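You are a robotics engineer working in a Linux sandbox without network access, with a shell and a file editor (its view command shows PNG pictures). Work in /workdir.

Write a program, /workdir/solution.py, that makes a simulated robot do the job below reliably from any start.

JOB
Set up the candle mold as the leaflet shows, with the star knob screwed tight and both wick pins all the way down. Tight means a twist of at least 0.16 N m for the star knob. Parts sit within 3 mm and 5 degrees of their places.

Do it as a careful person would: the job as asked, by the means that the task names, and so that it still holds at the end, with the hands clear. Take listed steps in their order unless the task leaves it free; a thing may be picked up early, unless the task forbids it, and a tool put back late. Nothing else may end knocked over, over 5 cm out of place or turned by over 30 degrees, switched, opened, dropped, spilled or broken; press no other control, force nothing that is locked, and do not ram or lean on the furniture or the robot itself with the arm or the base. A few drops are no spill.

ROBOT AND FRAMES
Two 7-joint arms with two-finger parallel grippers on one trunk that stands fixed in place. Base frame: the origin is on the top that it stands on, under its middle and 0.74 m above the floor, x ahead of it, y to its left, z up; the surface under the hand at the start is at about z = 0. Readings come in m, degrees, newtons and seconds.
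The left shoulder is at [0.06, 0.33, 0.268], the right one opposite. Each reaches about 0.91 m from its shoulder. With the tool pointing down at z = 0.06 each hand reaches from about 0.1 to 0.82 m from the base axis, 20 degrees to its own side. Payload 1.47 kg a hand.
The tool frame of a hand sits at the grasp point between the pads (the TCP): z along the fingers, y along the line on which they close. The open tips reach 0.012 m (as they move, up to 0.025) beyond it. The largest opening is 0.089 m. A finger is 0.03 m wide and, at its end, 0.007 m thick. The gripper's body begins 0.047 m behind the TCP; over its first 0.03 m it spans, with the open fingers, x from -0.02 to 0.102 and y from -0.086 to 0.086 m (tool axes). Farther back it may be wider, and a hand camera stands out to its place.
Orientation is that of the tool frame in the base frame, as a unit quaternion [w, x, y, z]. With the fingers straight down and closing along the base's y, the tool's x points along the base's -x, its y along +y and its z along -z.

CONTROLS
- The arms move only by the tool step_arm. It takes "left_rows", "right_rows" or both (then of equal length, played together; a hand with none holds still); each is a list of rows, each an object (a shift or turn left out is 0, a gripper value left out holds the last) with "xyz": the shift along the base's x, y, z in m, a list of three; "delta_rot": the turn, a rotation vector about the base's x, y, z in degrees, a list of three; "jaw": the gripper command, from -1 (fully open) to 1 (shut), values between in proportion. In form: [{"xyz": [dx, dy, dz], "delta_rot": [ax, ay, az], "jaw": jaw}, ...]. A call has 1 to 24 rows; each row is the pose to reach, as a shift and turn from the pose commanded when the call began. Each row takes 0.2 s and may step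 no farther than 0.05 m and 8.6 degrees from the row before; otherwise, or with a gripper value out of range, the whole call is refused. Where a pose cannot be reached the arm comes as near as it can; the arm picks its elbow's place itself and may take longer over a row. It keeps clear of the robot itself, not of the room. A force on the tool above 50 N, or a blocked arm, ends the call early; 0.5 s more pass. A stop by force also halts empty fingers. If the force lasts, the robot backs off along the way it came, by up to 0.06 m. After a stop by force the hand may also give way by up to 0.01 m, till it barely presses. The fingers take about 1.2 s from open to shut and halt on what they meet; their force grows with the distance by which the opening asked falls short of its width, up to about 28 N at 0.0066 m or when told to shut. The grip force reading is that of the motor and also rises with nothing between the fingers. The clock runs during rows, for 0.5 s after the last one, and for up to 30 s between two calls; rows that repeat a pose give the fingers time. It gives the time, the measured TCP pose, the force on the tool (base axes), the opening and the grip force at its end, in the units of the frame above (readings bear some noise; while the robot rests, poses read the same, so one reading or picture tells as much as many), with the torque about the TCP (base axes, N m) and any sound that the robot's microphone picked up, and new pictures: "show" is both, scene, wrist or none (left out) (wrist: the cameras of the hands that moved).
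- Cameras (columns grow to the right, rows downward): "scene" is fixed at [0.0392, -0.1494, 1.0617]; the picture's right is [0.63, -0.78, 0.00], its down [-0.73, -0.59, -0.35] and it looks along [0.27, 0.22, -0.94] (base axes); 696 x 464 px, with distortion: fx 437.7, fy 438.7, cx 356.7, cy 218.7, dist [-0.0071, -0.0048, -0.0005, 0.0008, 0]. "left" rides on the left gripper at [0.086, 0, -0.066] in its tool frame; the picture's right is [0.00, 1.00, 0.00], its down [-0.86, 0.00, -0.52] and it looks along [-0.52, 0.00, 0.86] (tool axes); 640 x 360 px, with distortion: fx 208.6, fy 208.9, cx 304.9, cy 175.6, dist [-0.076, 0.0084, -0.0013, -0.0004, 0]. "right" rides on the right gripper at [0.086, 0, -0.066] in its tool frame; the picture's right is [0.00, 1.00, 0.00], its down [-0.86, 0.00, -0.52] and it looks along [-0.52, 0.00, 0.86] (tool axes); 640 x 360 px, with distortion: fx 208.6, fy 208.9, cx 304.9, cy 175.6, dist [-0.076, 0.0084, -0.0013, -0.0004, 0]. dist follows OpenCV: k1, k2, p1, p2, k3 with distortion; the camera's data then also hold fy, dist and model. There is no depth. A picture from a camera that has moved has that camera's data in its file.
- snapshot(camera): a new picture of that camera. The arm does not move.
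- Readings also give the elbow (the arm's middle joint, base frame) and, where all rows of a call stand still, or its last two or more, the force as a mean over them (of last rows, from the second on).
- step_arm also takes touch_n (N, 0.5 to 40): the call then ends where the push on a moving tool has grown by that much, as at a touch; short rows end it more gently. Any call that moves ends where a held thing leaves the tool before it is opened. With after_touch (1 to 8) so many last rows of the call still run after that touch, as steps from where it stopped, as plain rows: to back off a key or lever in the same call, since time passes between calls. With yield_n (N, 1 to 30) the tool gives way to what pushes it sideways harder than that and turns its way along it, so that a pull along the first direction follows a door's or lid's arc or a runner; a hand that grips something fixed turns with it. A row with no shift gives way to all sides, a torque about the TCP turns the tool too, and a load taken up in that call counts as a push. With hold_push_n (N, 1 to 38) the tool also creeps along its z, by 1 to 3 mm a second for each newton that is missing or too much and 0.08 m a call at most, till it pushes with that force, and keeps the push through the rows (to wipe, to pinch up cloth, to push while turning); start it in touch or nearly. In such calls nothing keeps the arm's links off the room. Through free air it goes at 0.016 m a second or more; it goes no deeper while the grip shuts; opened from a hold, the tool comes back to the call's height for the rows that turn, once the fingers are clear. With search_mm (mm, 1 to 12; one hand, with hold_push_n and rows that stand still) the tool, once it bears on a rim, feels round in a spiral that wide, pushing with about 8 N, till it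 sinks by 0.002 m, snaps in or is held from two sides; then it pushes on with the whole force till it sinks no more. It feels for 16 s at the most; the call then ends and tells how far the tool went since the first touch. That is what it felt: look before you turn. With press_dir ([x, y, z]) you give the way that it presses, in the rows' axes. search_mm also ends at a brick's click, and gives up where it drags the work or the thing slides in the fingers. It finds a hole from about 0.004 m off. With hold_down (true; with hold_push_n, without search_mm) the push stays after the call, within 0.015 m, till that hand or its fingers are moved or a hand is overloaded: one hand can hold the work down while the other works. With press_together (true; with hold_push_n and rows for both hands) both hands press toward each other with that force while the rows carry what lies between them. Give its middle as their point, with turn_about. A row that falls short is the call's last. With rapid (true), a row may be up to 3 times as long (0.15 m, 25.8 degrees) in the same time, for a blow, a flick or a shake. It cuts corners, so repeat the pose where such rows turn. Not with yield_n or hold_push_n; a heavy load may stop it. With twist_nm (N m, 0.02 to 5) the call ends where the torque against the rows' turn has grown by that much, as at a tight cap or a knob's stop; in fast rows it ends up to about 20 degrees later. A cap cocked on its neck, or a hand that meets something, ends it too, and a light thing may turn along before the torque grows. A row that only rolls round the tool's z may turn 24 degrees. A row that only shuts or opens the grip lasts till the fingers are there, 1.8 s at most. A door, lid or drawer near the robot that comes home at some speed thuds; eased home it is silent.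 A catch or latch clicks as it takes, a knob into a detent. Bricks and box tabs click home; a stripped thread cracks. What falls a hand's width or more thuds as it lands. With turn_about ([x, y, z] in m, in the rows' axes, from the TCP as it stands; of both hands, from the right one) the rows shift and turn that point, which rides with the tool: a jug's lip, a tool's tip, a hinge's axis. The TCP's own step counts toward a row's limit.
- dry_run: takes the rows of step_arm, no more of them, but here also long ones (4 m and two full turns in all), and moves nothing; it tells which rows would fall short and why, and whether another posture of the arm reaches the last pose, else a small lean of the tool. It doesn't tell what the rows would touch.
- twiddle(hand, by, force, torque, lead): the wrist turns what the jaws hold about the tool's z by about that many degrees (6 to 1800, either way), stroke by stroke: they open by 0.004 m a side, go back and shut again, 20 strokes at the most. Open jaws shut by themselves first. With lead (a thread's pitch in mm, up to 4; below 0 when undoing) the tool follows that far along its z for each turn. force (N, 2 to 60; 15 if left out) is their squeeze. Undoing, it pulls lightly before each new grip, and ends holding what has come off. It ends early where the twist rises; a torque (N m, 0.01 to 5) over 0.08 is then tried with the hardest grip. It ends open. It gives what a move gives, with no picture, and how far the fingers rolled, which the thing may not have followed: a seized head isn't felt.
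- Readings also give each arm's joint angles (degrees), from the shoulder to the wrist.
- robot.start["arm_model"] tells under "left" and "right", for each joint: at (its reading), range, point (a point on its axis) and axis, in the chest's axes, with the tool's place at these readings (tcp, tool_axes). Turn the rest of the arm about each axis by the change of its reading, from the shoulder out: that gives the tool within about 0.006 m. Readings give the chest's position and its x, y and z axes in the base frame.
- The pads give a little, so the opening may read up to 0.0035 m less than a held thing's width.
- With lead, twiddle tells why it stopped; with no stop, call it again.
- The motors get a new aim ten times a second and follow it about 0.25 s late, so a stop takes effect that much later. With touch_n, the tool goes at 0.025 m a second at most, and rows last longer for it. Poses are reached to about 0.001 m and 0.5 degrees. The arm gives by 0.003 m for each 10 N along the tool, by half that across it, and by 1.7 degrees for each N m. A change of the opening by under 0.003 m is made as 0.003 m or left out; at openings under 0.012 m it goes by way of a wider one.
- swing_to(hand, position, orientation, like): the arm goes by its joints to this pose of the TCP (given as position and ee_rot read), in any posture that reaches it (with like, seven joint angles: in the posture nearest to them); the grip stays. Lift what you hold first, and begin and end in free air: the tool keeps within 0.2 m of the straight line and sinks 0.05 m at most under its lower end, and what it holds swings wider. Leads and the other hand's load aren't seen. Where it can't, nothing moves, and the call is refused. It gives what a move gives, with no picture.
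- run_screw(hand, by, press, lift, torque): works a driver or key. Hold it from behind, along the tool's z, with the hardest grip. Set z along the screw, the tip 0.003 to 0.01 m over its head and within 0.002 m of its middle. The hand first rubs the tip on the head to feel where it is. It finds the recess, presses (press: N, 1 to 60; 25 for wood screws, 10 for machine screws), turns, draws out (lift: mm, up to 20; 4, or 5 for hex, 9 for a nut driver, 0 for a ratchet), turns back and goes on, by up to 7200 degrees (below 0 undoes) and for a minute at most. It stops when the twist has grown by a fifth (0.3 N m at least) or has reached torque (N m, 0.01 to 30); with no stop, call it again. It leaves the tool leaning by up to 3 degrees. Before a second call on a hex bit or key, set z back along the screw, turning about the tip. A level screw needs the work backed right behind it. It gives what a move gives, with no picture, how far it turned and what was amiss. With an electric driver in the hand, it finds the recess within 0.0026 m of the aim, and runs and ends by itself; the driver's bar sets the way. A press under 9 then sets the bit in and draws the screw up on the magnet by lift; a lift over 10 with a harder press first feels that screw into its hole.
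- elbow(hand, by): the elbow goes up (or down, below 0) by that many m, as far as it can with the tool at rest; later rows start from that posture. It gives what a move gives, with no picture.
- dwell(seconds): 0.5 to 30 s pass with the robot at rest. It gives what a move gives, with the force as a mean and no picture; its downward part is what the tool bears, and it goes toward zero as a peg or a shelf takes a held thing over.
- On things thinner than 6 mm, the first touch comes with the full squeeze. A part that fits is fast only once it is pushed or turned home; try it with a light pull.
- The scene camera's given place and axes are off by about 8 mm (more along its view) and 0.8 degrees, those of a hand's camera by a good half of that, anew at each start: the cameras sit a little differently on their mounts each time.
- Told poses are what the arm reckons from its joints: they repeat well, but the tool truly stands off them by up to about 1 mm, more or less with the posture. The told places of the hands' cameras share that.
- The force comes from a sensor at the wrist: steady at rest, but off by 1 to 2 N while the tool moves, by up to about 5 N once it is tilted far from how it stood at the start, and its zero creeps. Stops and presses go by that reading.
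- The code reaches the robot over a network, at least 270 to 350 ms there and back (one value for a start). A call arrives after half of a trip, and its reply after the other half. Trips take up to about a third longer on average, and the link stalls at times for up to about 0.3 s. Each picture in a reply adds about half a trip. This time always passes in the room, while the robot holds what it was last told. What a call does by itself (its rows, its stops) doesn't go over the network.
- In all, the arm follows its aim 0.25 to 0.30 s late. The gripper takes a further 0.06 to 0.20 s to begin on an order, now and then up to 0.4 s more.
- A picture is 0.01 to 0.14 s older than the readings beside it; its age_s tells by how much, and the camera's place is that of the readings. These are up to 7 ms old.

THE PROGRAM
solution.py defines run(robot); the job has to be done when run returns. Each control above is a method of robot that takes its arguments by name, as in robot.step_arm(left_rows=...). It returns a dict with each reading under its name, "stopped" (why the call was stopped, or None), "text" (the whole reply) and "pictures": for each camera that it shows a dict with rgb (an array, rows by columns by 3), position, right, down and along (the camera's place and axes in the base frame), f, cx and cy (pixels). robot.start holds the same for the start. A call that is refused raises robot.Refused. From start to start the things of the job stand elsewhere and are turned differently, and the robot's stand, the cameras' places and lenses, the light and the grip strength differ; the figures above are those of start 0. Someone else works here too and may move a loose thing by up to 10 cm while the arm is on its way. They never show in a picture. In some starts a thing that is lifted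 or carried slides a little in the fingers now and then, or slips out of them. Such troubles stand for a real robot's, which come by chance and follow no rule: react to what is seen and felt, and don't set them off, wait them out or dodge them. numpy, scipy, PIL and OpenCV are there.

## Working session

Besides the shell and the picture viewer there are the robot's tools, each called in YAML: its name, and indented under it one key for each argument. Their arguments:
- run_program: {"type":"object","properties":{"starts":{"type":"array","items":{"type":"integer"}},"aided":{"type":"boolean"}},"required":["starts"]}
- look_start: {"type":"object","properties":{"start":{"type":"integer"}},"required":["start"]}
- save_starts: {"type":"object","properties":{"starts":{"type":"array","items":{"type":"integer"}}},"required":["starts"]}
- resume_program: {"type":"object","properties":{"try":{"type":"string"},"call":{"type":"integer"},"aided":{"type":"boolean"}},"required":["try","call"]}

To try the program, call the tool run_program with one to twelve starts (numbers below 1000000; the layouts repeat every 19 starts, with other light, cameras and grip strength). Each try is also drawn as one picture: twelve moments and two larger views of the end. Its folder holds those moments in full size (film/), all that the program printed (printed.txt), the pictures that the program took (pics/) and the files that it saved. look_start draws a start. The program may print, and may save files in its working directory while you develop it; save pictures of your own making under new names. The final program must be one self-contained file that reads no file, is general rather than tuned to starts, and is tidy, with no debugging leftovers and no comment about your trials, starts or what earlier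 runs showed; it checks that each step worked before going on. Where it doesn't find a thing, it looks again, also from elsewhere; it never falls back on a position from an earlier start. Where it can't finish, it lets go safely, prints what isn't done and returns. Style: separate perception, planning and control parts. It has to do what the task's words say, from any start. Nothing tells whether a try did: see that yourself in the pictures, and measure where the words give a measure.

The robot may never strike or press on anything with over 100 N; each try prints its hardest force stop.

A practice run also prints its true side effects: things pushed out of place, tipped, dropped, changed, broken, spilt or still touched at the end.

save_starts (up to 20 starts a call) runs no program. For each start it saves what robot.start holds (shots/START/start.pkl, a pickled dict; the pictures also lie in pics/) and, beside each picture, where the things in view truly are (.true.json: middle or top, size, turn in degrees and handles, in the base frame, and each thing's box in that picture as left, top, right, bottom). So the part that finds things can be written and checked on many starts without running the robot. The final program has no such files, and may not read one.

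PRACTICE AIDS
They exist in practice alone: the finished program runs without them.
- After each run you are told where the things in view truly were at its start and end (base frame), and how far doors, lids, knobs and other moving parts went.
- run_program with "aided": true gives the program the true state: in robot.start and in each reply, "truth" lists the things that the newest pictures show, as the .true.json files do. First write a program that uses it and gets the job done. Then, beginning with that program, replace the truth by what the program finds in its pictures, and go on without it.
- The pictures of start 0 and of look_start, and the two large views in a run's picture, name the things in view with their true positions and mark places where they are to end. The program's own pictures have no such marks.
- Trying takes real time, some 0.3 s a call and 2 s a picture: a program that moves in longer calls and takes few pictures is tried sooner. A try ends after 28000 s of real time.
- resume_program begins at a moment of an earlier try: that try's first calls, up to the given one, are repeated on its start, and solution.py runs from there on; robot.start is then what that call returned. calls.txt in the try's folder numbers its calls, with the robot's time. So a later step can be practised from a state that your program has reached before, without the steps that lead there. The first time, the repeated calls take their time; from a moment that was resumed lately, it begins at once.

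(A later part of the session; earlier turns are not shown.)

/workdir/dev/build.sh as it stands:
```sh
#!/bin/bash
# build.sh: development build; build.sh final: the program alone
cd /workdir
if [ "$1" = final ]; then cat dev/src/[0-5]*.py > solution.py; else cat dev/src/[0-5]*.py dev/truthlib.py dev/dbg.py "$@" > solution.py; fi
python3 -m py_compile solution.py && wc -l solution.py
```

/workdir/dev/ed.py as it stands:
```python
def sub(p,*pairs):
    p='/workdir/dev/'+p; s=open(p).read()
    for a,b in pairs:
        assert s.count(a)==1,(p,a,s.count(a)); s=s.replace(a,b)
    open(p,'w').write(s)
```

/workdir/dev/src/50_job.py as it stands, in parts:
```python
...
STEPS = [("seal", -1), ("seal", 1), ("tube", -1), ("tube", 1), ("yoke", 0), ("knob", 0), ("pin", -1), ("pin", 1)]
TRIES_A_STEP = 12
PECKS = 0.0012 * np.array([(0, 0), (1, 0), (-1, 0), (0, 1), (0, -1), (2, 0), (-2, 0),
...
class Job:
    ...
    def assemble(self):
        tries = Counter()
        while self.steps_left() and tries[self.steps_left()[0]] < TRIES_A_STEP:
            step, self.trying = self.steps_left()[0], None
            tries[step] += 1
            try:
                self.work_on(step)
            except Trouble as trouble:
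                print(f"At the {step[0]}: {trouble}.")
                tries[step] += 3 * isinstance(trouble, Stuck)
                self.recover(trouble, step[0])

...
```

```bash
cd /workdir/runs/016_start23; grep -v '^   c.*view' log.txt | cut -c1-210 | grep -v 'swing.*F\[' | head -150; grep -n 'left the tool' log.txt | cut -c1-200; cat /tmp/mock_a.txt
```

```text
>> survey 
   c1 t241 step_ l 1x xyz=[0.0, 0.0, 0.0]  -> [199.9, 600.3, 399.6] F[0.1, -0.1, -0.1] Tz0.0 op66.5/0 
   c2 t243 step_ r 4x xyz=[0.0, 0.0, 144.7]  -> [275.6, 31.5, 380.0] F[0.1, 0.2, -0.1] Tz0.01 op0.0/20 
<< survey [('leaflet', [552.0, 101.0, 0.0], 0), ('base', [480.0, -55.0, -0.0], 0), ('board', [725.0, -40.0, -0.0], 0), ('board', [275.0, -41.0, 0.0], 0), ('pin', [681.0, -28.0, 11.0], 1), ('holder', [681.0, -28
>> fetch 
<< fetch 21
>> take ('yo:r-180*', 7.3)
   c28 t311 step_ r 1x jaw=0.15  -> [499.8, -77.0, 199.8] F[-0.3, -0.1, 0.4] Tz0.01 op38.0/0 
>> look_at 
<< look_at ('yoke', ([-1.4, 0.5, 0.1], 178.7, 179, 0.6), 0.9)
   c31 t316 step_ r 4x xyz=[33.1, 83.7, -104.2]  -> [285.5, 240.4, 70.1] F[-0.2, 0.2, -0.1] Tz0.0 op38.0/0 
>> look_at 
<< look_at ('yoke', ([-0.8, 0.6, 0.2], 178.9, 179, 0.4), 0.53)
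   c33 t320 step_ r 6x xyz=[1.2, 3.2, -39.6] delta_rot=[-1.24, -0.02, -0.89] {'touch_n': 5} -> [286.9, 243.6, 31.0] F[-0.1, 0.0, 0.2] Tz0.02 op38.0/0 
   c34 t321 step_ r 1x jaw=1.0  -> [286.6, 243.6, 31.1] F[-0.5, -0.6, 1.7] Tz0.08 op20.0/27 
   c35 t323 step_ r 5x xyz=[-33.1, -83.7, 144.1] delta_rot=[1.24, 0.02, 0.89]  -> [254.1, 158.7, 174.0] F[-0.2, 0.0, -1.0] Tz0.01 op20.0/27 
>> check_hold 
<< check_hold (([-0.4, 0.2, -0.6], 178.2, 178, -0.4), [0.51, 0.56, 0.57, 0.56])
>> deliver 
>> set_down 
>> check_hold 
<< check_hold (([-0.8, -1.5, -0.1], 178.0, 178, -0.3), [0.73, 0.78, 0.78, 0.79])
   c39 t330 step_ r 4x xyz=[0.3, 0.4, -137.8] delta_rot=[-0.07, -0.04, -0.2]  -> [459.9, -219.8, 37.1] F[-0.2, 0.2, -0.9] Tz0.01 op20.0/28 
   c40 t333 step_ r 12x xyz=[0.0, 0.0, -12.0] {'touch_n': 3} -> [460.3, -219.9, 29.8] F[0.0, -0.2, 0.8] Tz0.03 op20.0/27 stopped in row 9 (right hand): the force on the tool changed by as much as was asked; the
   c41 t334 step_ r 1x jaw=0.15  -> [460.2, -219.9, 29.8] F[-0.2, 0.1, 0.3] Tz0.01 op37.5/0 
   c42 t335 step_ r 2x xyz=[-1.0, -0.8, 40.0]  -> [459.1, -220.8, 69.8] F[-0.1, 0.0, 0.2] Tz0.01 op37.5/0 
   c44 t338 step_ r 3x xyz=[-0.3, -0.5, 105.2] delta_rot=[0.15, 0.07, 0.01]  -> [458.7, -221.5, 175.3] F[-0.3, 0.0, -0.1] Tz0.0 op37.5/0 
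>> fetch 
<< fetch 31
>> take ('yo:r-120*', 15.3)
>> look_at 
<< look_at ('yoke', None, 0.91)
   c47 t353 step_ r 4x xyz=[0.0, 0.0, -126.1]  -> [549.3, -271.0, 49.5] F[0.9, -1.3, -0.4] Tz-0.09 op37.5/0 
>> look_at 
<< look_at ('yoke', None, 0.94)
   c49 t357 step_ r 6x xyz=[-29.0, 16.4, -20.2] delta_rot=[-0.11, 0.13, 0.01] {'touch_n': 5} -> [519.5, -254.2, 29.1] F[1.0, -1.5, -0.4] Tz-0.09 op37.5/0 
   c50 t358 step_ r 1x jaw=1.0  -> [519.5, -254.2, 29.1] F[0.8, -1.4, -0.1] Tz-0.1 op20.0/28 
   c51 t360 step_ r 5x xyz=[0.0, 0.0, 146.3] delta_rot=[0.11, -0.13, -0.01]  -> [519.8, -254.2, 175.2] F[0.9, -1.7, -1.9] Tz-0.11 op20.0/28 
>> check_hold 
<< check_hold (([0.8, -1.0, 1.7], 178.1, 179, 0.4), [0.8, 0.79, 0.78, 0.78])
>> deliver 
>> set_down 
   REFUSED swing_to it found no way there; nothing moved
!! set_down Trouble the right arm was stopped on its way: stopped (right hand): the held thing left the tool; the commanded pose is now the measured one
!! deliver Trouble the right arm was stopped on its way: stopped (right hand): the held thing left the tool; the commanded pose is now the measured one
>> search 
>> fetch 
<< fetch 41
>> take ('yo:r-30*', 14.8)
   c58 t381 step_ r 1x jaw=0.19  -> [319.9, -200.0, 379.9] F[-0.1, 0.3, -0.1] Tz0.0 op36.1/0 
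>> look_at 
<< look_at ('yoke', ([-0.4, -1.4, -0.2], 93.3, 90, 0.4), 0.74)
   c61 t386 step_ r 3x xyz=[0.0, -0.0, -106.8]  -> [523.4, -418.1, 68.0] F[0.3, -0.4, -0.2] Tz0.06 op36.1/0 
>> look_at 
<< look_at ('yoke', ([0.1, -2.3, 1.1], 90.7, 90, 0.5), 0.83)
   c63 t390 step_ r 6x xyz=[-8.8, 16.3, -33.7] delta_rot=[1.2, -6.88, 0.15] {'touch_n': 5} -> [513.9, -401.5, 34.6] F[0.3, -0.2, -0.3] Tz0.07 op36.1/0 
   c64 t391 step_ r 1x jaw=1.0  -> [513.9, -401.4, 34.5] F[0.0, 0.0, -0.1] Tz0.06 op17.9/28 
   c65 t393 step_ r 5x xyz=[0.0, 0.0, 146.9] delta_rot=[-1.2, 6.88, -0.15]  -> [513.8, -401.3, 181.2] F[0.3, -0.1, -1.7] Tz0.07 op17.9/28 
>> check_hold 
<< check_hold (([-0.0, -1.7, 1.3], 97.7, 97, 0.4), [0.8, 0.8, 0.8, 0.81])
>> deliver 
>> set_down 
>> check_hold 
<< check_hold (([0.3, -1.6, 1.7], 49.9, 50, -0.3), [0.45, 0.47, 0.48, 0.49])
   c69 t400 step_ r 4x xyz=[-0.1, 0.2, -140.7]  -> [455.9, -255.1, 106.2] F[0.1, 0.4, -2.3] Tz0.09 op17.9/28 
   c70 t404 step_ r 12x xyz=[0.0, 0.0, -12.0] {'touch_n': 3} -> [456.3, -255.6, 98.4] F[0.6, 0.0, -1.3] Tz0.12 op17.9/28 stopped in row 11 (right hand): the force on the tool changed by as much as was asked; th
   c71 t405 step_ r 1x jaw=0.19  -> [456.3, -255.2, 98.7] F[0.6, 0.2, -1.8] Tz0.13 op36.1/0 
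   c72 t407 step_ r 3x xyz=[-21.3, -30.2, 15.3]  -> [434.7, -285.4, 114.6] F[0.7, 0.4, -1.5] Tz0.14 op36.1/0 
   c74 t409 step_ r 2x xyz=[-0.2, -0.3, 61.0] delta_rot=[0.07, -0.06, 0.04]  -> [434.3, -285.5, 175.0] F[0.6, 0.6, -1.4] Tz0.12 op35.7/0 
>> fetch 
<< fetch 44
>> take ('yo:r0', 2.4)
>> look_at 
<< look_at ('yoke', ([-0.3, -0.0, 0.1], 0.0, 0, 0.4), 0.88)
   c77 t415 step_ r 3x xyz=[0.0, -0.0, -105.8]  -> [446.6, -223.7, 69.7] F[-0.3, 0.1, 0.4] Tz0.01 op36.1/0 
>> look_at 
<< look_at ('yoke', ([-0.2, 0.1, 1.4], 0.1, 0, 0.4), 0.84)
   c79 t419 step_ r 6x xyz=[0.2, 0.1, -38.8] delta_rot=[-0.16, -0.05, 0.04] {'touch_n': 5} -> [446.9, -223.6, 30.4] F[-0.2, 0.0, 0.4] Tz0.01 op35.7/0 
   c80 t421 step_ r 1x jaw=1.0  -> [446.5, -223.7, 30.4] F[-0.4, -0.3, 0.7] Tz-0.02 op20.0/28 
   c81 t422 step_ r 5x xyz=[0.0, 0.0, 145.8] delta_rot=[0.16, 0.05, -0.04]  -> [445.8, -223.8, 176.4] F[-0.2, 0.2, -1.1] Tz0.01 op20.0/28 
>> check_hold 
<< check_hold (([-0.0, -0.9, 1.1], 0.2, 0, 0.3), [0.76, 0.84, 0.84, 0.86])
>> deliver 
!! deliver Trouble the right arm was stopped on its way: stopped (right hand): the held thing left the tool; the commanded pose is now the measured one
>> search 
>> fetch 
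<< fetch 57
>> take ('yo:r-30*', 13.8)
   c85 t438 step_ r 1x jaw=0.19  -> [476.3, -128.7, 178.9] F[-0.1, 0.1, 0.3] Tz0.0 op36.1/0 
>> look_at 
!! look_at Moved things at the yoke are not as they were
!! take Moved things at the yoke are not as they were
>> fetch 
<< fetch 64
>> take ('yo:r-30*', 13.7)
>> look_at 
<< look_at ('yoke', ([-0.0, 0.9, -0.5], 91.0, 90, 0.4), 0.78)
   c90 t453 step_ r 3x xyz=[0.0, 0.0, -109.3]  -> [531.0, -206.1, 65.8] F[0.3, -0.7, 0.0] Tz0.01 op36.1/0 
>> look_at 
<< look_at ('yoke', ([0.6, 0.3, 0.4], 91.1, 90, 0.4), 0.63)
   c92 t457 step_ r 6x xyz=[-12.7, 16.3, -32.6] delta_rot=[-0.29, -0.39, -0.17] {'touch_n': 5} -> [517.9, -189.8, 33.1] F[0.5, -0.7, 0.0] Tz0.02 op36.1/0 
   c93 t459 step_ r 1x jaw=1.0  -> [517.4, -189.9, 33.2] F[0.2, -0.4, 0.1] Tz0.03 op17.9/28 
   c94 t461 step_ r 5x xyz=[0.0, 0.0, 147.2] delta_rot=[0.29, 0.39, 0.17]  -> [517.3, -190.6, 180.4] F[0.2, -0.7, -1.6] Tz-0.01 op17.9/28 
>> check_hold 
<< check_hold (([-0.0, -0.3, 0.3], 90.9, 90, 0.2), [0.64, 0.62, 0.67, 0.67])
>> deliver 
>> set_down 
>> check_hold 
<< check_hold (([-0.0, -0.5, 0.1], 50.0, 50, 0.1), [0.41, 0.41, 0.68, 0.66])
   c98 t468 step_ r 4x xyz=[1.5, -0.1, -139.8] delta_rot=[-2.27, 1.36, 2.22]  -> [455.4, -252.3, 107.0] F[0.9, -0.4, -2.5] Tz0.21 op17.9/28 
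   c99 t471 step_ r 12x xyz=[0.0, 0.0, -12.0] {'touch_n': 3} -> [455.3, -252.3, 98.8] F[0.7, -0.7, -1.6] Tz0.23 op17.9/28 stopped in row 12 (right hand): the force on the tool changed by as much as was asked; t
   c100 t472 step_ r 1x jaw=0.19  -> [455.4, -252.3, 98.7] F[1.2, -0.7, -1.9] Tz0.21 op36.1/0 
   c101 t474 step_ r 2x xyz=[-2.3, -36.1, 17.0]  -> [452.8, -288.2, 116.2] F[0.9, -0.6, -1.4] Tz0.22 op35.7/0 
   c103 t476 step_ r 2x xyz=[-3.5, -0.7, 59.3] delta_rot=[2.35, -1.44, -2.18]  -> [448.9, -289.7, 175.9] F[0.8, -0.8, -1.1] Tz0.2 op35.7/0 
>> fetch 
<< fetch 71
>> take ('yo:l0*', 12.2)
   c104 t482 step_ l 1x jaw=0.19  -> [200.0, 600.1, 399.3] F[0.5, -0.1, -0.1] Tz0.0 op36.3/0 
>> look_at 
!! look_at Moved things at the yoke are not as they were
!! take Moved things at the yoke are not as they were
>> fetch 
<< fetch 72
>> take ('yo:l0', 2.3)
>> look_at 
!! look_at Moved things at the yoke are not as they were
!! take Moved things at the yoke are not as they were
>> fetch 
<< fetch 79
>> take ('yo:r-180*', 7.4)
>> look_at 
<< look_at ('yoke', ([0.2, -0.4, -0.9], 178.3, 180, -0.4), 0.92)
   c115 t511 step_ r 3x xyz=[0.0, 0.0, -106.4]  -> [457.7, -193.4, 68.6] F[-0.2, 0.0, 0.2] Tz0.01 op35.7/0 
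>> look_at 
<< look_at ('yoke', ([0.8, -0.7, 0.6], 178.8, 180, -0.4), 0.91)
   c117 t515 step_ r 6x xyz=[-0.3, -0.0, -38.9] delta_rot=[-0.5, -1.91, -0.14] {'touch_n': 5} -> [457.0, -193.4, 29.7] F[-0.2, 0.0, 0.2] Tz0.01 op35.7/0 
   c118 t517 step_ r 1x jaw=1.0  -> [457.0, -193.3, 29.6] F[-0.6, -0.1, 0.6] Tz0.04 op20.0/28 
   c119 t519 step_ r 5x xyz=[0.0, 0.0, 147.7] delta_rot=[0.5, 1.91, 0.14]  -> [456.3, -193.4, 177.1] F[-0.1, 0.1, -1.4] Tz0.01 op20.0/28 
>> check_hold 
<< check_hold (([0.2, -0.7, 0.2], 177.4, 178, -0.3), [0.76, 0.78, 0.77, 0.78])
>> deliver 
>> set_down 
>> check_hold 
<< check_hold (([0.1, 0.7, 1.4], 177.5, 178, 0.5), [0.61, 0.69, 0.69, 0.69])
   c123 t525 step_ r 4x xyz=[0.1, 0.1, -138.0] delta_rot=[0.17, -0.01, 0.0]  -> [499.8, -260.0, 37.9] F[0.1, 0.4, -1.3] Tz0.0 op20.0/28 
   c124 t528 step_ r 12x xyz=[0.0, 0.0, -12.0] {'touch_n': 3} -> [499.3, -259.7, 32.1] F[-0.3, 0.1, -1.1] Tz0.02 op20.0/28 stopped in row 8 (right hand): the force on the tool changed by as much as was asked; t
   c125 t529 step_ r 1x jaw=0.15  -> [499.4, -259.7, 31.7] F[-0.2, 0.0, 0.0] Tz0.02 op37.5/0 
   c126 t531 step_ r 3x xyz=[-1.4, 0.8, 40.0]  -> [497.6, -258.9, 72.5] F[-0.2, 0.2, 0.2] Tz0.0 op37.5/0 
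   c128 t533 step_ r 3x xyz=[-0.2, -0.0, 103.3] delta_rot=[-0.03, -0.1, 0.08]  -> [497.7, -258.9, 175.8] F[-0.2, 0.2, 0.1] Tz0.02 op37.5/0 
>> fetch 
81:   c54 t368 swing r   -> [425.6, -313.1, 254.8] F[0.8, -1.9, -1.6] Tz0.16 op0.0/22 stopped (right hand): the held thing left the tool; the commanded pose is now the measured one SOUND thud
82:!! set_down Trouble the right arm was stopped on its way: stopped (right hand): the held thing left the tool; the commanded pose is now the measured one
83:!! deliver Trouble the right arm was stopped on its way: stopped (right hand): the held thing left the tool; the commanded pose is now the measured one
136:   c83 t425 swing r   -> [473.1, -120.2, 178.9] F[-3.9, 6.0, -0.5] Tz0.0 op0.0/23 stopped (right hand): the held thing left the tool; the commanded pose is now the measured one SOUND thud
137:!! deliver Trouble the right arm was stopped on its way: stopped (right hand): the held thing left the tool; the commanded pose is now the measured one
== 7
The mold is set up.
   se:l0(3) se:l-15(7) tu:l0(1) tu:l-10(2) yo:r0(3) kn:l0(1) pi:r0(1) pi:r0(1) | se0.3 se0.1 tu0.2 tu0.1 yo0.0 kn0.0 pi0.8 pi0.9 | seated 8 sim 465 pics 58 cpu 50
== 2:yoke.drop90
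   [dropped at [ 0.43 -0.2   0.  ] ]
At the yoke: the right arm was stopped on its way: the thing left the hand.
   [toppled]
The mold is set up.
   se:l0(2) se:l10(3) tu:l0(0) tu:r10(1) yo:r0(2) yo:r-30(13)* yo:l0(3) kn:l20(5)* kn:l0(1) pi:r0(1) pi:l0(1) | se0.3 se0.4 tu0.3 tu0.2 yo0.0 kn0.1 pi0.5 pi0.7 | seated 8 sim 541 pics 72 cpu 54
== 4:yoke.drop180
   [dropped at [ 0.51 -0.24  0.  ] ]
At the yoke: the right arm was stopped on its way: the thing left the hand.
   [toppled]
The mold is set up.
   se:r0(2) se:l0(2) tu:l0(0) tu:r-45(7) yo:r0(2) yo:r-135(17)* yo:r0(3) kn:l0(1) pi:r0(1) pi:l0(1) | se0.2 se0.3 tu0.3 tu0.5 yo0.1 kn0.1 pi0.7 pi0.7 | seated 8 sim 516 pics 67 cpu 47
== 5:seal.drop180
   [dropped at [0.41 0.3  0.  ] ]
At the seal: the right arm was stopped on its way: the thing left the hand.
At the seal: things at the seal are not as they were.
   [left tilted 88]
   [left tilted 88]
At the seal: the fingers did not close on the seal as planned.
The mold is set up.
   se:r0(2) se:r10(2) se:l10(3) se:r150(9)* se:l60(7) se:r-30(6) tu:l0(1) tu:l20(1) yo:r10(4) kn:l0(1) pi:l0(1) pi:l0(1) | se0.4 se0.2 tu0.3 tu0.4 yo0.1 kn0.0 pi0.5 pi0.6 | seated 8 sim 557 pics 70 cpu 85
== 3:knob.slide
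   [slid]
The mold is set up.
   se:r0(2) se:l0(2) tu:l0(0) tu:r-45(6) yo:r0(2) kn:l0(1) pi:l0(1) pi:l0(1) | se0.5 se0.5 tu0.2 tu0.2 yo0.1 kn0.0 pi0.5 pi0.7 | seated 8 sim 457 pics 58 cpu 44
== 1:pin.drop87
   [dropped at [0.5  0.16 0.  ] ]
At the pin: the left arm was stopped on its way: the thing left the hand.
The mold is set up.
   se:r0(2) se:l10(3) tu:l0(1) tu:l20(1) yo:r10(4) kn:l0(1) pi:l0(1) pi:l0(1) pi:l-30(8) | se0.3 se0.3 tu0.3 tu0.2 yo0.1 kn0.0 pi0.8 pi0.6 | seated 8 sim 479 pics 62 cpu 36
== 2:tube.move
The mold is set up.
   se:l0(2) se:l10(3) tu:l0(0) tu:r10(1) yo:r0(2) kn:l20(5)* kn:l0(1) pi:r0(1) pi:l0(1) | se0.3 se0.4 tu0.4 tu0.2 yo0.1 kn0.1 pi0.8 pi0.7 | seated 8 sim 495 pics 63 cpu 42
```

View /workdir/runs/016_start23/film.png

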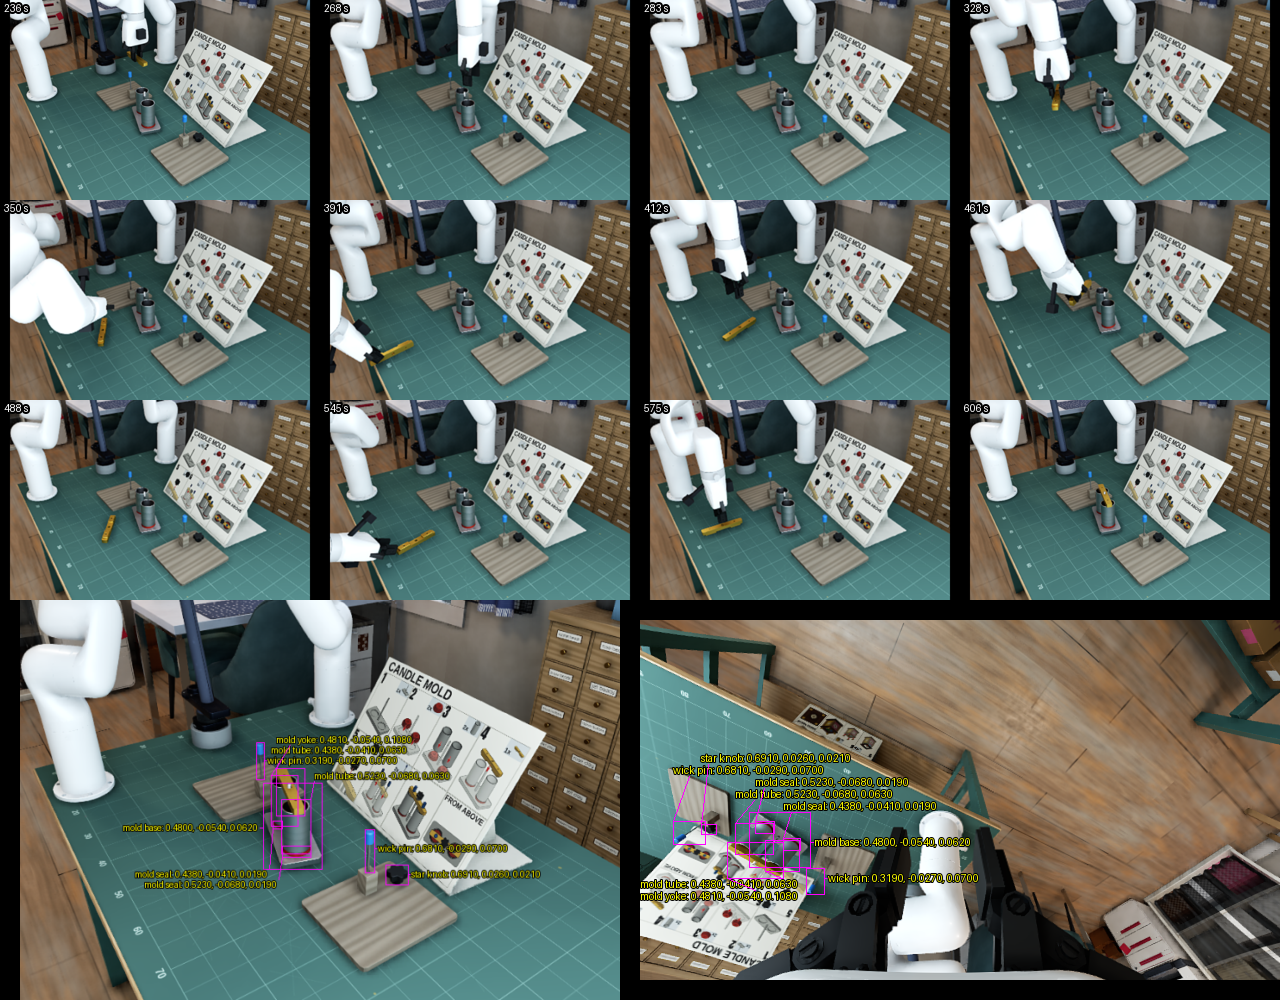

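```bash
cd /workdir/dev; python3 - <<'EOF'
from ed import sub
sub('src/50_job.py',("TRIES_A_STEP = 12","TRIES_A_STEP = 20"),("tries[step] += 3 * isinstance(trouble, Stuck)","tries[step] += 4 * isinstance(trouble, Stuck)"))
EOF
./build.sh
```

```text
2169 solution.py
```

run_program:
  starts: [39,40,41,42,43,44,45,46,47,48,49,51]
  aided: true

```text
start 39: the program ran to its end; ended at 685 s after 307 calls; force stops 0; side effects: none; picture: runs/017_start39/film.png
truly, at the start (base frame, m): mold base middle [0.509, 0.046, 0.062], turned -179.0 degrees; mold seal middle [0.683, 0.095, 0.018], turned 180.0 degrees; mold tube middle [0.77, 0.035, 0.052], turned -180.0 degrees; wick pin middle [0.681, 0.027, 0.07], turned -180.0 degrees; mold seal middle [0.31, 0.101, 0.018], turned 179.0 degrees; mold tube middle [0.211, 0.101, 0.052], turned 158.0 degrees; wick pin middle [0.311, 0.034, 0.07], turned 179.0 degrees; mold yoke middle [0.725, -0.032, 0.018], turned -180.0 degrees; star knob middle [0.213, -0.003, 0.021], turned -21.0 degrees; candle mold leaflet middle [0.596, -0.202, 0.133], turned 171.0 degrees; star knob board middle [0.267, 0.047, 0.025], turned 179.0 degrees
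truly, at the end (base frame, m): 
At the seal: the seal slipped out.
At the seal: the seal slipped out.
At the seal: the seal slipped out.
At the seal: things at the seal are not as they were.
At the seal: the fingers did not close on the seal as planned.
At the seal: the fingers did not close on the seal as planned.
At the seal: the seal slipped out.
At the seal: things at the seal are not as they were.
At the seal: the fingers did not close on the seal as planned.
At the seal: the left arm was stopped on its way: stopped (left hand): the held thing left the tool; the commanded pose is now the measured one.
At the seal: the seal slipped out.
At the seal: things at the seal are not as they were.
At the seal: the fingers did not close on the seal as planned.
At the seal: the fingers did not close on the seal as planned.
At the seal: the seal does not go in.
At the seal: the seal slipped out.
At the seal: the seal slipped out.
A view is left out: the left arm was stopped on its way: stopped (left hand): the held thing left the tool; the commanded pose is now the measured one.
At the seal: things at the seal are not as they were.
At the seal: the fingers did not close on the seal as planned.
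Not done: a seal is not fitted, a seal is not fitted, a tube is not fitted, a tube is not fitted, a yoke is not fitted, a knob is not fitted, a pin is not fitted, a pin is not fitted, the knob is not tight.
se:l0 se:l10 se:l0 se:l0 se:r0 se:r15 se:r-30 se:l10 se:l15 se:r10 se:r10 se:r10 se:r-10 se:l15 se:l-10 se:r-120* se:l-10 se:r-120* cpu 213

start 40: the program ran to its end; ended at 629 s after 264 calls; force stops 0; side effects: none; picture: runs/017_start40/film.png
truly, at the start (base frame, m): mold base middle [0.493, -0.043, 0.062], turned 7.0 degrees; mold seal middle [0.317, -0.095, 0.018], turned 0.0 degrees; mold tube middle [0.23, -0.035, 0.052], turned 0.0 degrees; wick pin middle [0.319, -0.027, 0.07], turned 0.0 degrees; mold seal middle [0.7, 0.029, 0.018], turned 94.0 degrees; mold tube middle [0.778, -0.114, 0.052], turned -131.0 degrees; wick pin middle [0.681, -0.025, 0.07], turned -5.0 degrees; mold yoke middle [0.275, 0.032, 0.018], turned 0.0 degrees; star knob middle [0.764, 0.008, 0.021], turned 58.0 degrees; candle mold leaflet middle [0.544, 0.224, 0.133], turned -11.0 degrees; star knob board middle [0.724, -0.04, 0.025], turned -5.0 degrees; yoke board middle [0.275, -0.04, 0.025], turned 0.0 degrees
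truly, at the end (base frame, m): mold base middle [0.493, -0.043, 0.062], turned 7.0 degrees; mold seal middle [0.449, -0.048, 0.019], turned -92.0 degrees; mold tube middle [0.45, -0.049, 0.062], turned 19.0 degrees; wick pin middle [0.449, -0.048, 0.08], turned 56.0 degrees; mold seal middle [0.538, -0.037, 0.019], turned 29.0 degrees; mold tube middle [0.538, -0.036, 0.062], turned -162.0 degrees; wick pin middle [0.539, -0.037, 0.08], turned 62.0 degrees; mold yoke middle [0.494, -0.042, 0.108], turned 7.0 degrees; star knob middle [0.493, -0.043, 0.128], turned 103.0 degrees
At the seal: the fingers did not close on the seal as planned.
At the seal: the fingers did not close on the seal as planned.
At the seal: the fingers did not close on the seal as planned.
The mold is set up.
se:l0 se:r0 se:l10 se:r10 se:l15 tu:l0 tu:r10 yo:r0 kn:l20* kn:l0 pi:l0 pi:r0 cpu 57

start 41: the program ran to its end; ended at 654 s after 274 calls; force stops 0; side effects: none; picture: runs/017_start41/film.png
truly, at the start (base frame, m): mold base middle [0.48, -0.043, 0.062], turned 2.0 degrees; mold seal middle [0.267, -0.095, 0.018], turned 0.0 degrees; mold tube middle [0.18, -0.035, 0.052], turned 0.0 degrees; wick pin middle [0.269, -0.027, 0.07], turned 0.0 degrees; mold seal middle [0.662, -0.084, 0.018], turned 120.0 degrees; mold tube middle [0.811, -0.157, 0.024], turned -129.0 degrees; wick pin middle [0.64, -0.028, 0.07], turned 0.0 degrees; mold yoke middle [0.225, 0.032, 0.018], turned 0.0 degrees; star knob middle [0.702, 0.044, 0.021], turned -121.0 degrees; candle mold leaflet middle [0.539, 0.223, 0.133], turned -11.0 degrees; star knob board middle [0.684, -0.039, 0.025], turned 0.0 degrees; yoke board middle [0.225, -0.04, 0.025], turned 0.0 degrees
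truly, at the end (base frame, m): mold base middle [0.48, -0.043, 0.062], turned 2.0 degrees; mold seal middle [0.525, -0.042, 0.019], turned 3.0 degrees; mold tube middle [0.436, -0.044, 0.062], turned 3.0 degrees; wick pin middle [0.435, -0.044, 0.08], turned 59.0 degrees; mold seal middle [0.436, -0.044, 0.019], turned 7.0 degrees; mold tube middle [0.526, -0.042, 0.062], turned -113.0 degrees; wick pin middle [0.525, -0.041, 0.08], turned 37.0 degrees; mold yoke middle [0.48, -0.043, 0.108], turned 2.0 degrees; star knob middle [0.48, -0.043, 0.128], turned 111.0 degrees
At the seal: the fingers did not close on the seal as planned.
At the seal: the fingers did not close on the seal as planned.
At the seal: the fingers did not close on the seal as planned.
At the seal: the fingers did not close on the seal as planned.
At the seal: the fingers did not close on the seal as planned.
At the seal: the fingers did not close on the seal as planned.
The mold is set up.
se:l0 se:r0 se:r10 se:l10 se:l-10 se:r-10 se:r-20 se:r15 tu:l0 tu:r-45 yo:r0 kn:l0 pi:l0 pi:l0 cpu 65

start 42: the program ran to its end; ended at 568 s after 242 calls; force stops 0; side effects: none; picture: runs/017_start42/film.png
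truly, at the start (base frame, m): mold base middle [0.48, -0.054, 0.062], turned -18.0 degrees; mold seal middle [0.317, -0.095, 0.018], turned 0.0 degrees; mold tube middle [0.23, -0.035, 0.052], turned 0.0 degrees; wick pin middle [0.319, -0.027, 0.07], turned 0.0 degrees; mold seal middle [0.712, -0.091, 0.018], turned 142.0 degrees; mold tube middle [0.846, 0.093, 0.025], turned -48.0 degrees; wick pin middle [0.681, -0.029, 0.07], turned 0.0 degrees; mold yoke middle [0.275, 0.032, 0.018], turned 0.0 degrees; star knob middle [0.691, 0.026, 0.021], turned -131.0 degrees; candle mold leaflet middle [0.563, 0.192, 0.133], turned -5.0 degrees; star knob board middle [0.725, -0.04, 0.025], turned 0.0 degrees; yoke board middle [0.275, -0.04, 0.025], turned 0.0 degrees
truly, at the end (base frame, m): mold base middle [0.48, -0.054, 0.062], turned -18.0 degrees; mold seal middle [0.438, -0.04, 0.019], turned 31.0 degrees; mold tube middle [0.523, -0.068, 0.062], turned 13.0 degrees; wick pin middle [0.523, -0.068, 0.08], turned 41.0 degrees; mold seal middle [0.523, -0.068, 0.019], turned 148.0 degrees; mold tube middle [0.438, -0.04, 0.062], turned -21.0 degrees; wick pin middle [0.438, -0.04, 0.08], turned 40.0 degrees; mold yoke middle [0.481, -0.054, 0.108], turned -18.0 degrees; star knob middle [0.48, -0.054, 0.128], turned 151.0 degrees
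At the seal: the seal slipped out.
At the seal: the fingers did not close on the seal as planned.
The mold is set up.
se:r0 se:l0 se:l0 se:r0 tu:l0 tu:r-45 yo:r0 kn:l0 pi:l0 pi:r0 cpu 50

start 43: the program ran to its end; ended at 631 s after 246 calls; force stops 0; side effects: none; picture: runs/017_start43/film.png
truly, at the start (base frame, m): mold base middle [0.52, 0.053, 0.062], turned -177.0 degrees; mold seal middle [0.683, 0.095, 0.018], turned 180.0 degrees; mold tube middle [0.77, 0.035, 0.052], turned -180.0 degrees; wick pin middle [0.681, 0.027, 0.07], turned -180.0 degrees; mold seal middle [0.317, 0.095, 0.018], turned -180.0 degrees; mold tube middle [0.224, 0.114, 0.052], turned 38.0 degrees; wick pin middle [0.319, 0.027, 0.07], turned -180.0 degrees; mold yoke middle [0.725, -0.032, 0.018], turned -180.0 degrees; star knob middle [0.243, -0.039, 0.021], turned -128.0 degrees; candle mold leaflet middle [0.581, -0.22, 0.133], turned 169.0 degrees; star knob board middle [0.275, 0.04, 0.025], turned -180.0 degrees
truly, at the end (base frame, m): mold base middle [0.52, 0.053, 0.062], turned -177.0 degrees; mold seal middle [0.475, 0.051, 0.019], turned -126.0 degrees; mold tube middle [0.474, 0.052, 0.062], turned -167.0 degrees; wick pin middle [0.565, 0.055, 0.08], turned -117.0 degrees; mold seal middle [0.564, 0.055, 0.019], turned 78.0 degrees; mold tube middle [0.564, 0.055, 0.062], turned 27.0 degrees; wick pin middle [0.475, 0.051, 0.08], turned 128.0 degrees; mold yoke middle [0.519, 0.053, 0.108], turned -178.0 degrees; star knob middle [0.52, 0.053, 0.128], turned 169.0 degrees
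At the seal: the left arm was stopped on its way: stopped (left hand): the held thing left the tool; the commanded pose is now the measured one.
At the seal: the fingers did not close on the seal as planned.
At the seal: the fingers did not close on the seal as planned.
The mold is set up.
se:l0 se:l0 se:l10 se:r0 se:l-10 tu:l0 tu:l20 yo:r10 kn:l0 pi:l0 pi:l0 cpu 51

start 44: the program ran to its end; ended at 653 s after 281 calls; force stops 0; side effects: none; picture: runs/017_start44/film.png
truly, at the start (base frame, m): mold base middle [0.517, -0.05, 0.062], turned -5.0 degrees; mold seal middle [0.317, -0.095, 0.018], turned 0.0 degrees; mold tube middle [0.23, -0.035, 0.052], turned 0.0 degrees; wick pin middle [0.319, -0.027, 0.07], turned 0.0 degrees; mold seal middle [0.719, -0.111, 0.018], turned -151.0 degrees; mold tube middle [0.792, 0.02, 0.052], turned 162.0 degrees; wick pin middle [0.69, -0.036, 0.07], turned 9.0 degrees; mold yoke middle [0.275, 0.032, 0.018], turned 0.0 degrees; star knob middle [0.725, 0.026, 0.021], turned 9.0 degrees; yoke board middle [0.275, -0.04, 0.025], turned 0.0 degrees; candle mold leaflet middle [0.606, 0.357, 0.133], turned 83.0 degrees
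truly, at the end (base frame, m): mold base middle [0.517, -0.05, 0.062], turned -5.0 degrees; mold seal middle [0.317, -0.095, 0.018], turned 0.0 degrees; mold tube middle [0.23, -0.035, 0.052], turned 0.0 degrees; wick pin middle [0.319, -0.027, 0.07], turned 0.0 degrees; mold seal middle [0.719, -0.111, 0.018], turned -151.0 degrees; mold tube middle [0.792, 0.02, 0.052], turned 162.0 degrees; wick pin middle [0.69, -0.036, 0.07], turned 9.0 degrees; mold yoke middle [0.275, 0.032, 0.018], turned 0.0 degrees; star knob middle [0.725, 0.026, 0.021], turned 9.0 degrees
At the seal: the leaflet or the base was not found.
At the seal: the leaflet or the base was not found.
At the seal: the leaflet or the base was not found.
At the seal: the leaflet or the base was not found.
At the seal: the leaflet or the base was not found.
At the seal: the leaflet or the base was not found.
At the seal: the leaflet or the base was not found.
At the seal: the leaflet or the base was not found.
At the seal: the leaflet or the base was not found.
At the seal: the leaflet or the base was not found.
At the seal: the leaflet or the base was not found.
At the seal: the leaflet or the base was not found.
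At the seal: the leaflet or the base was not found.
At the seal: the leaflet or the base was not found.
At the seal: the leaflet or the base was not found.
At the seal: the leaflet or the base was not found.
At the seal: the leaflet or the base was not found.
At the seal: the leaflet or the base was not found.
At the seal: the leaflet or the base was not found.
At the seal: the leaflet or the base was not found.
Not done: a seal is not fitted, a seal is not fitted, a tube is not fitted, a tube is not fitted, a yoke is not fitted, a knob is not fitted, a pin is not fitted, a pin is not fitted, the knob is not tight.
 cpu 130

start 45: the program ran to its end; ended at 609 s after 227 calls; force stops 0; side effects: none; picture: runs/017_start45/film.png
truly, at the start (base frame, m): mold base middle [0.25, 0.12, 0.062], turned -63.0 degrees; mold seal middle [0.205, 0.283, 0.018], turned -90.0 degrees; mold tube middle [0.265, 0.37, 0.052], turned -90.0 degrees; wick pin middle [0.273, 0.281, 0.07], turned -90.0 degrees; mold seal middle [0.177, -0.169, 0.018], turned -154.0 degrees; mold tube middle [0.252, -0.175, 0.052], turned 81.0 degrees; wick pin middle [0.271, -0.081, 0.07], turned -90.0 degrees; mold yoke middle [0.332, 0.325, 0.018], turned -90.0 degrees; star knob middle [0.224, -0.094, 0.021], turned -164.0 degrees; candle mold leaflet middle [0.505, 0.151, 0.133], turned -83.0 degrees; star knob board middle [0.26, -0.125, 0.025], turned -90.0 degrees; yoke board middle [0.26, 0.325, 0.025], turned -90.0 degrees
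truly, at the end (base frame, m): mold base middle [0.251, 0.12, 0.062], turned -63.0 degrees; mold seal middle [0.23, 0.16, 0.019], turned 53.0 degrees; mold tube middle [0.231, 0.16, 0.062], turned -178.0 degrees; wick pin middle [0.272, 0.08, 0.08], turned -22.0 degrees; mold seal middle [0.272, 0.08, 0.019], turned -37.0 degrees; mold tube middle [0.272, 0.08, 0.062], turned -149.0 degrees; wick pin middle [0.231, 0.16, 0.08], turned 159.0 degrees; mold yoke middle [0.251, 0.12, 0.108], turned -63.0 degrees; star knob middle [0.251, 0.12, 0.128], turned 157.0 degrees
At the seal: no free way was found for the left arm.
The mold is set up.
se:l10 se:l0 se:l30 tu:l0 tu:l-10 yo:r0 kn:l0 pi:r0 pi:r0 cpu 154

start 46: the program ran to its end; ended at 705 s after 237 calls; force stops 0; side effects: none; picture: runs/017_start46/film.png
truly, at the start (base frame, m): mold base middle [0.25, 0.118, 0.062], turned -73.0 degrees; mold seal middle [0.205, 0.283, 0.018], turned -90.0 degrees; mold tube middle [0.265, 0.37, 0.052], turned -90.0 degrees; wick pin middle [0.273, 0.281, 0.07], turned -90.0 degrees; mold seal middle [0.163, -0.13, 0.018], turned 144.0 degrees; mold tube middle [0.377, -0.259, 0.024], turned -147.0 degrees; wick pin middle [0.271, -0.081, 0.07], turned -90.0 degrees; mold yoke middle [0.332, 0.325, 0.018], turned -90.0 degrees; star knob middle [0.34, -0.111, 0.021], turned -33.0 degrees; candle mold leaflet middle [0.505, -0.004, 0.133], turned -91.0 degrees; star knob board middle [0.26, -0.125, 0.025], turned -90.0 degrees; yoke board middle [0.26, 0.325, 0.025], turned -90.0 degrees
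truly, at the end (base frame, m): mold base middle [0.249, 0.119, 0.062], turned -74.0 degrees; mold seal middle [0.236, 0.162, 0.019], turned 50.0 degrees; mold tube middle [0.263, 0.076, 0.062], turned 129.0 degrees; wick pin middle [0.262, 0.076, 0.08], turned -33.0 degrees; mold seal middle [0.262, 0.077, 0.019], turned 22.0 degrees; mold tube middle [0.236, 0.162, 0.062], turned 79.0 degrees; wick pin middle [0.236, 0.162, 0.08], turned -29.0 degrees; mold yoke middle [0.249, 0.119, 0.108], turned -73.0 degrees; star knob middle [0.249, 0.119, 0.128], turned -71.0 degrees
At the seal: the fingers did not close on the seal as planned.
At the seal: the fingers did not close on the seal as planned.
The mold is set up.
se:l-20 se:l-30 se:l10 se:r-30 tu:l-10 tu:r-30 yo:r0 kn:l0 pi:r0 pi:r0 cpu 202

start 47: the program ran to its end; ended at 678 s after 301 calls; force stops 0; side effects: none; picture: runs/017_start47/film.png
truly, at the start (base frame, m): mold base middle [0.488, -0.04, 0.062], turned -27.0 degrees; mold seal middle [0.317, -0.095, 0.018], turned 0.0 degrees; mold tube middle [0.23, -0.035, 0.052], turned 0.0 degrees; wick pin middle [0.319, -0.027, 0.07], turned 0.0 degrees; mold seal middle [0.683, -0.095, 0.018], turned 0.0 degrees; mold tube middle [0.805, 0.018, 0.052], turned -86.0 degrees; wick pin middle [0.681, -0.027, 0.07], turned 0.0 degrees; mold yoke middle [0.275, 0.032, 0.018], turned 0.0 degrees; star knob middle [0.725, 0.028, 0.021], turned 0.0 degrees; candle mold leaflet middle [0.552, 0.194, 0.133], turned -8.0 degrees; star knob board middle [0.725, -0.04, 0.025], turned 0.0 degrees; yoke board middle [0.275, -0.04, 0.025], turned 0.0 degrees
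truly, at the end (base frame, m): mold base middle [0.488, -0.04, 0.062], turned -27.0 degrees; mold seal middle [0.448, -0.02, 0.019], turned -161.0 degrees; mold tube middle [0.527, -0.061, 0.062], turned -1.0 degrees; wick pin middle [0.528, -0.061, 0.08], turned 36.0 degrees; mold seal middle [0.528, -0.061, 0.019], turned -20.0 degrees; mold tube middle [0.448, -0.02, 0.062], turned -127.0 degrees; wick pin middle [0.448, -0.02, 0.08], turned 96.0 degrees; mold yoke middle [0.488, -0.041, 0.108], turned -27.0 degrees; star knob middle [0.488, -0.04, 0.128], turned -6.0 degrees
At the seal: the fingers did not close on the seal as planned.
At the seal: the seal slipped out.
At the seal: the seal slipped out.
At the seal: the right hand did not arrive: it fell short.
At the seal: things near the bare mat are not as they were.
At the seal: the seal slipped out.
At the seal: things at the seal are not as they were.
The mold is set up.
se:r0 se:r10 se:r10 se:r10 se:l0 se:l0 se:l0 tu:l0 tu:l30 yo:l0 kn:l10* kn:r0 pi:l0 pi:r0 cpu 64

start 48: the program ran to its end; ended at 1283 s after 359 calls; force stops 0; side effects: none; picture: runs/017_start48/film.png
truly, at the start (base frame, m): mold base middle [0.26, 0.125, 0.062], turned -113.0 degrees; mold seal middle [0.205, 0.283, 0.018], turned -90.0 degrees; mold tube middle [0.265, 0.37, 0.052], turned -90.0 degrees; wick pin middle [0.273, 0.281, 0.07], turned -90.0 degrees; mold seal middle [0.363, -0.201, 0.016], turned 103.0 degrees; mold tube middle [0.247, -0.267, 0.024], turned -179.0 degrees; wick pin middle [0.271, -0.081, 0.07], turned -90.0 degrees; mold yoke middle [0.332, 0.325, 0.018], turned -90.0 degrees; star knob middle [0.169, -0.191, 0.021], turned 149.0 degrees; star knob board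 middle [0.26, -0.125, 0.025], turned -90.0 degrees; candle mold leaflet middle [0.518, 0.163, 0.133], turned -89.0 degrees; yoke board middle [0.26, 0.325, 0.025], turned -90.0 degrees
truly, at the end (base frame, m): mold base middle [0.26, 0.125, 0.062], turned -113.0 degrees; mold seal middle [0.277, 0.166, 0.019], turned 22.0 degrees; mold tube middle [0.265, 0.37, 0.052], turned -90.0 degrees; wick pin middle [0.273, 0.281, 0.07], turned -90.0 degrees; mold seal middle [0.408, -0.171, 0.009], turned -143.0 degrees; mold tube middle [0.247, -0.267, 0.024], turned -179.0 degrees; wick pin middle [0.271, -0.081, 0.07], turned -90.0 degrees; mold yoke middle [0.332, 0.325, 0.018], turned -90.0 degrees; star knob middle [0.169, -0.191, 0.021], turned 149.0 degrees
At the seal: the fingers did not close on the seal as planned.
At the seal: the fingers did not close on the seal as planned.
At the seal: the fingers did not close on the seal as planned.
At the seal: the fingers did not close on the seal as planned.
At the seal: the seal slipped out.
At the seal: things at the seal are not as they were.
At the seal: things at the seal are not as they were.
At the seal: the fingers did not close on the seal as planned.
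At the seal: the fingers did not close on the seal as planned.
At the seal: the fingers did not close on the seal as planned.
At the seal: the seal slipped out.
At the seal: the fingers did not close on the seal as planned.
At the seal: the fingers did not close on the seal as planned.
At the seal: the fingers did not close on the seal as planned.
At the seal: the fingers did not close on the seal as planned.
At the seal: the fingers did not close on the seal as planned.
At the seal: the fingers did not close on the seal as planned.
At the seal: the fingers did not close on the seal as planned.
At the seal: the fingers did not close on the seal as planned.
At the seal: the fingers did not close on the seal as planned.
Not done: a seal is not fitted, a tube is not fitted, a tube is not fitted, a yoke is not fitted, a knob is not fitted, a pin is not fitted, a pin is not fitted, the knob is not tight.
se:r10 se:r-10 se:r0 se:l10 se:l0 se:r90* se:r-30 se:l0 se:r150* se:r150* se:r-135* se:r150* se:r150* se:r-120* se:r-120* se:r-120* se:r-120* se:r-135* se:r-135* se:r-135* se:r150* se:r-120* se:r150* se:r-135* se:r-120* se:r150* se:r150* cpu 918

start 49: the program ran to its end; ended at 501 s after 193 calls; force stops 0; side effects: mold seal0 on the floor; picture: runs/017_start49/film.png
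truly, at the start (base frame, m): mold base middle [0.482, -0.049, 0.062], turned 1.0 degrees; mold seal middle [0.317, -0.095, 0.018], turned 0.0 degrees; mold tube middle [0.23, -0.035, 0.052], turned 0.0 degrees; wick pin middle [0.319, -0.027, 0.07], turned 0.0 degrees; mold seal middle [0.727, -0.124, 0.018], turned 59.0 degrees; mold tube middle [0.743, -0.033, 0.052], turned 50.0 degrees; wick pin middle [0.681, -0.029, 0.07], turned 0.0 degrees; mold yoke middle [0.275, 0.032, 0.018], turned 0.0 degrees; star knob middle [0.762, 0.043, 0.021], turned 101.0 degrees; candle mold leaflet middle [0.599, 0.2, 0.133], turned 4.0 degrees; yoke board middle [0.275, -0.04, 0.025], turned 0.0 degrees
truly, at the end (base frame, m): mold base middle [0.482, -0.049, 0.062], turned 1.0 degrees; mold tube middle [0.23, -0.035, 0.052], turned 0.0 degrees; wick pin middle [0.319, -0.027, 0.07], turned 0.0 degrees; mold seal middle [0.527, -0.047, 0.019], turned 177.0 degrees; mold tube middle [0.743, -0.033, 0.052], turned 50.0 degrees; wick pin middle [0.681, -0.029, 0.07], turned 0.0 degrees; mold yoke middle [0.275, 0.032, 0.018], turned 0.0 degrees; star knob middle [0.762, 0.043, 0.021], turned 101.0 degrees
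At the seal: the fingers did not close on the seal as planned.
At the seal: the fingers did not close on the seal as planned.
At the seal: the fingers did not close on the seal as planned.
At the seal: the seal slipped out.
At the seal: the fingers did not close on the seal as planned.
At the seal: things at the seal are not as they were.
At the seal: no seal was found.
At the seal: no seal was found.
At the seal: no seal was found.
At the seal: no seal was found.
Not done: a seal is not fitted, a tube is not fitted, a tube is not fitted, a yoke is not fitted, a knob is not fitted, a pin is not fitted, a pin is not fitted, the knob is not tight.
se:r0 se:r10 se:l0 se:l-10 se:r-10 se:r-20 se:l60 cpu 164

start 51: the program ran to its end; ended at 710 s after 311 calls; force stops 0; side effects: none; picture: runs/017_start51/film.png
truly, at the start (base frame, m): mold base middle [0.487, -0.044, 0.062], turned -22.0 degrees; mold seal middle [0.317, -0.095, 0.018], turned 0.0 degrees; mold tube middle [0.23, -0.035, 0.052], turned 0.0 degrees; wick pin middle [0.319, -0.027, 0.07], turned 0.0 degrees; mold seal middle [0.708, -0.127, 0.018], turned 100.0 degrees; mold tube middle [0.711, 0.034, 0.052], turned 6.0 degrees; wick pin middle [0.681, -0.029, 0.07], turned 0.0 degrees; mold yoke middle [0.275, 0.032, 0.018], turned 0.0 degrees; star knob middle [0.822, 0.026, 0.014], turned 127.0 degrees; candle mold leaflet middle [0.581, 0.185, 0.133], turned 0.0 degrees; yoke board middle [0.275, -0.04, 0.025], turned 0.0 degrees
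truly, at the end (base frame, m): mold base middle [0.487, -0.044, 0.062], turned -22.0 degrees; mold seal middle [0.529, -0.061, 0.019], turned 75.0 degrees; mold tube middle [0.445, -0.028, 0.062], turned 55.0 degrees; wick pin middle [0.529, -0.061, 0.08], turned 38.0 degrees; mold seal middle [0.445, -0.028, 0.019], turned 161.0 degrees; mold tube middle [0.53, -0.061, 0.062], turned 67.0 degrees; wick pin middle [0.445, -0.028, 0.08], turned 38.0 degrees; mold yoke middle [0.488, -0.045, 0.108], turned -21.0 degrees; star knob middle [0.487, -0.044, 0.128], turned 87.0 degrees
At the seal: the right hand did not arrive: stopped in row 9 (right hand): the held thing left the tool; the commanded pose is now the measured one.
At the seal: the seal slipped out.
At the seal: the fingers did not close on the seal as planned.
At the seal: the fingers did not close on the seal as planned.
At the seal: the fingers did not close on the seal as planned.
The mold is set up.
se:r0 se:r0 se:r0 se:l0 se:l-10 se:r0 se:r-10 tu:l0 tu:l10 yo:l0 kn:r105* kn:r20* kn:l0 pi:r0 pi:l0 cpu 83
```

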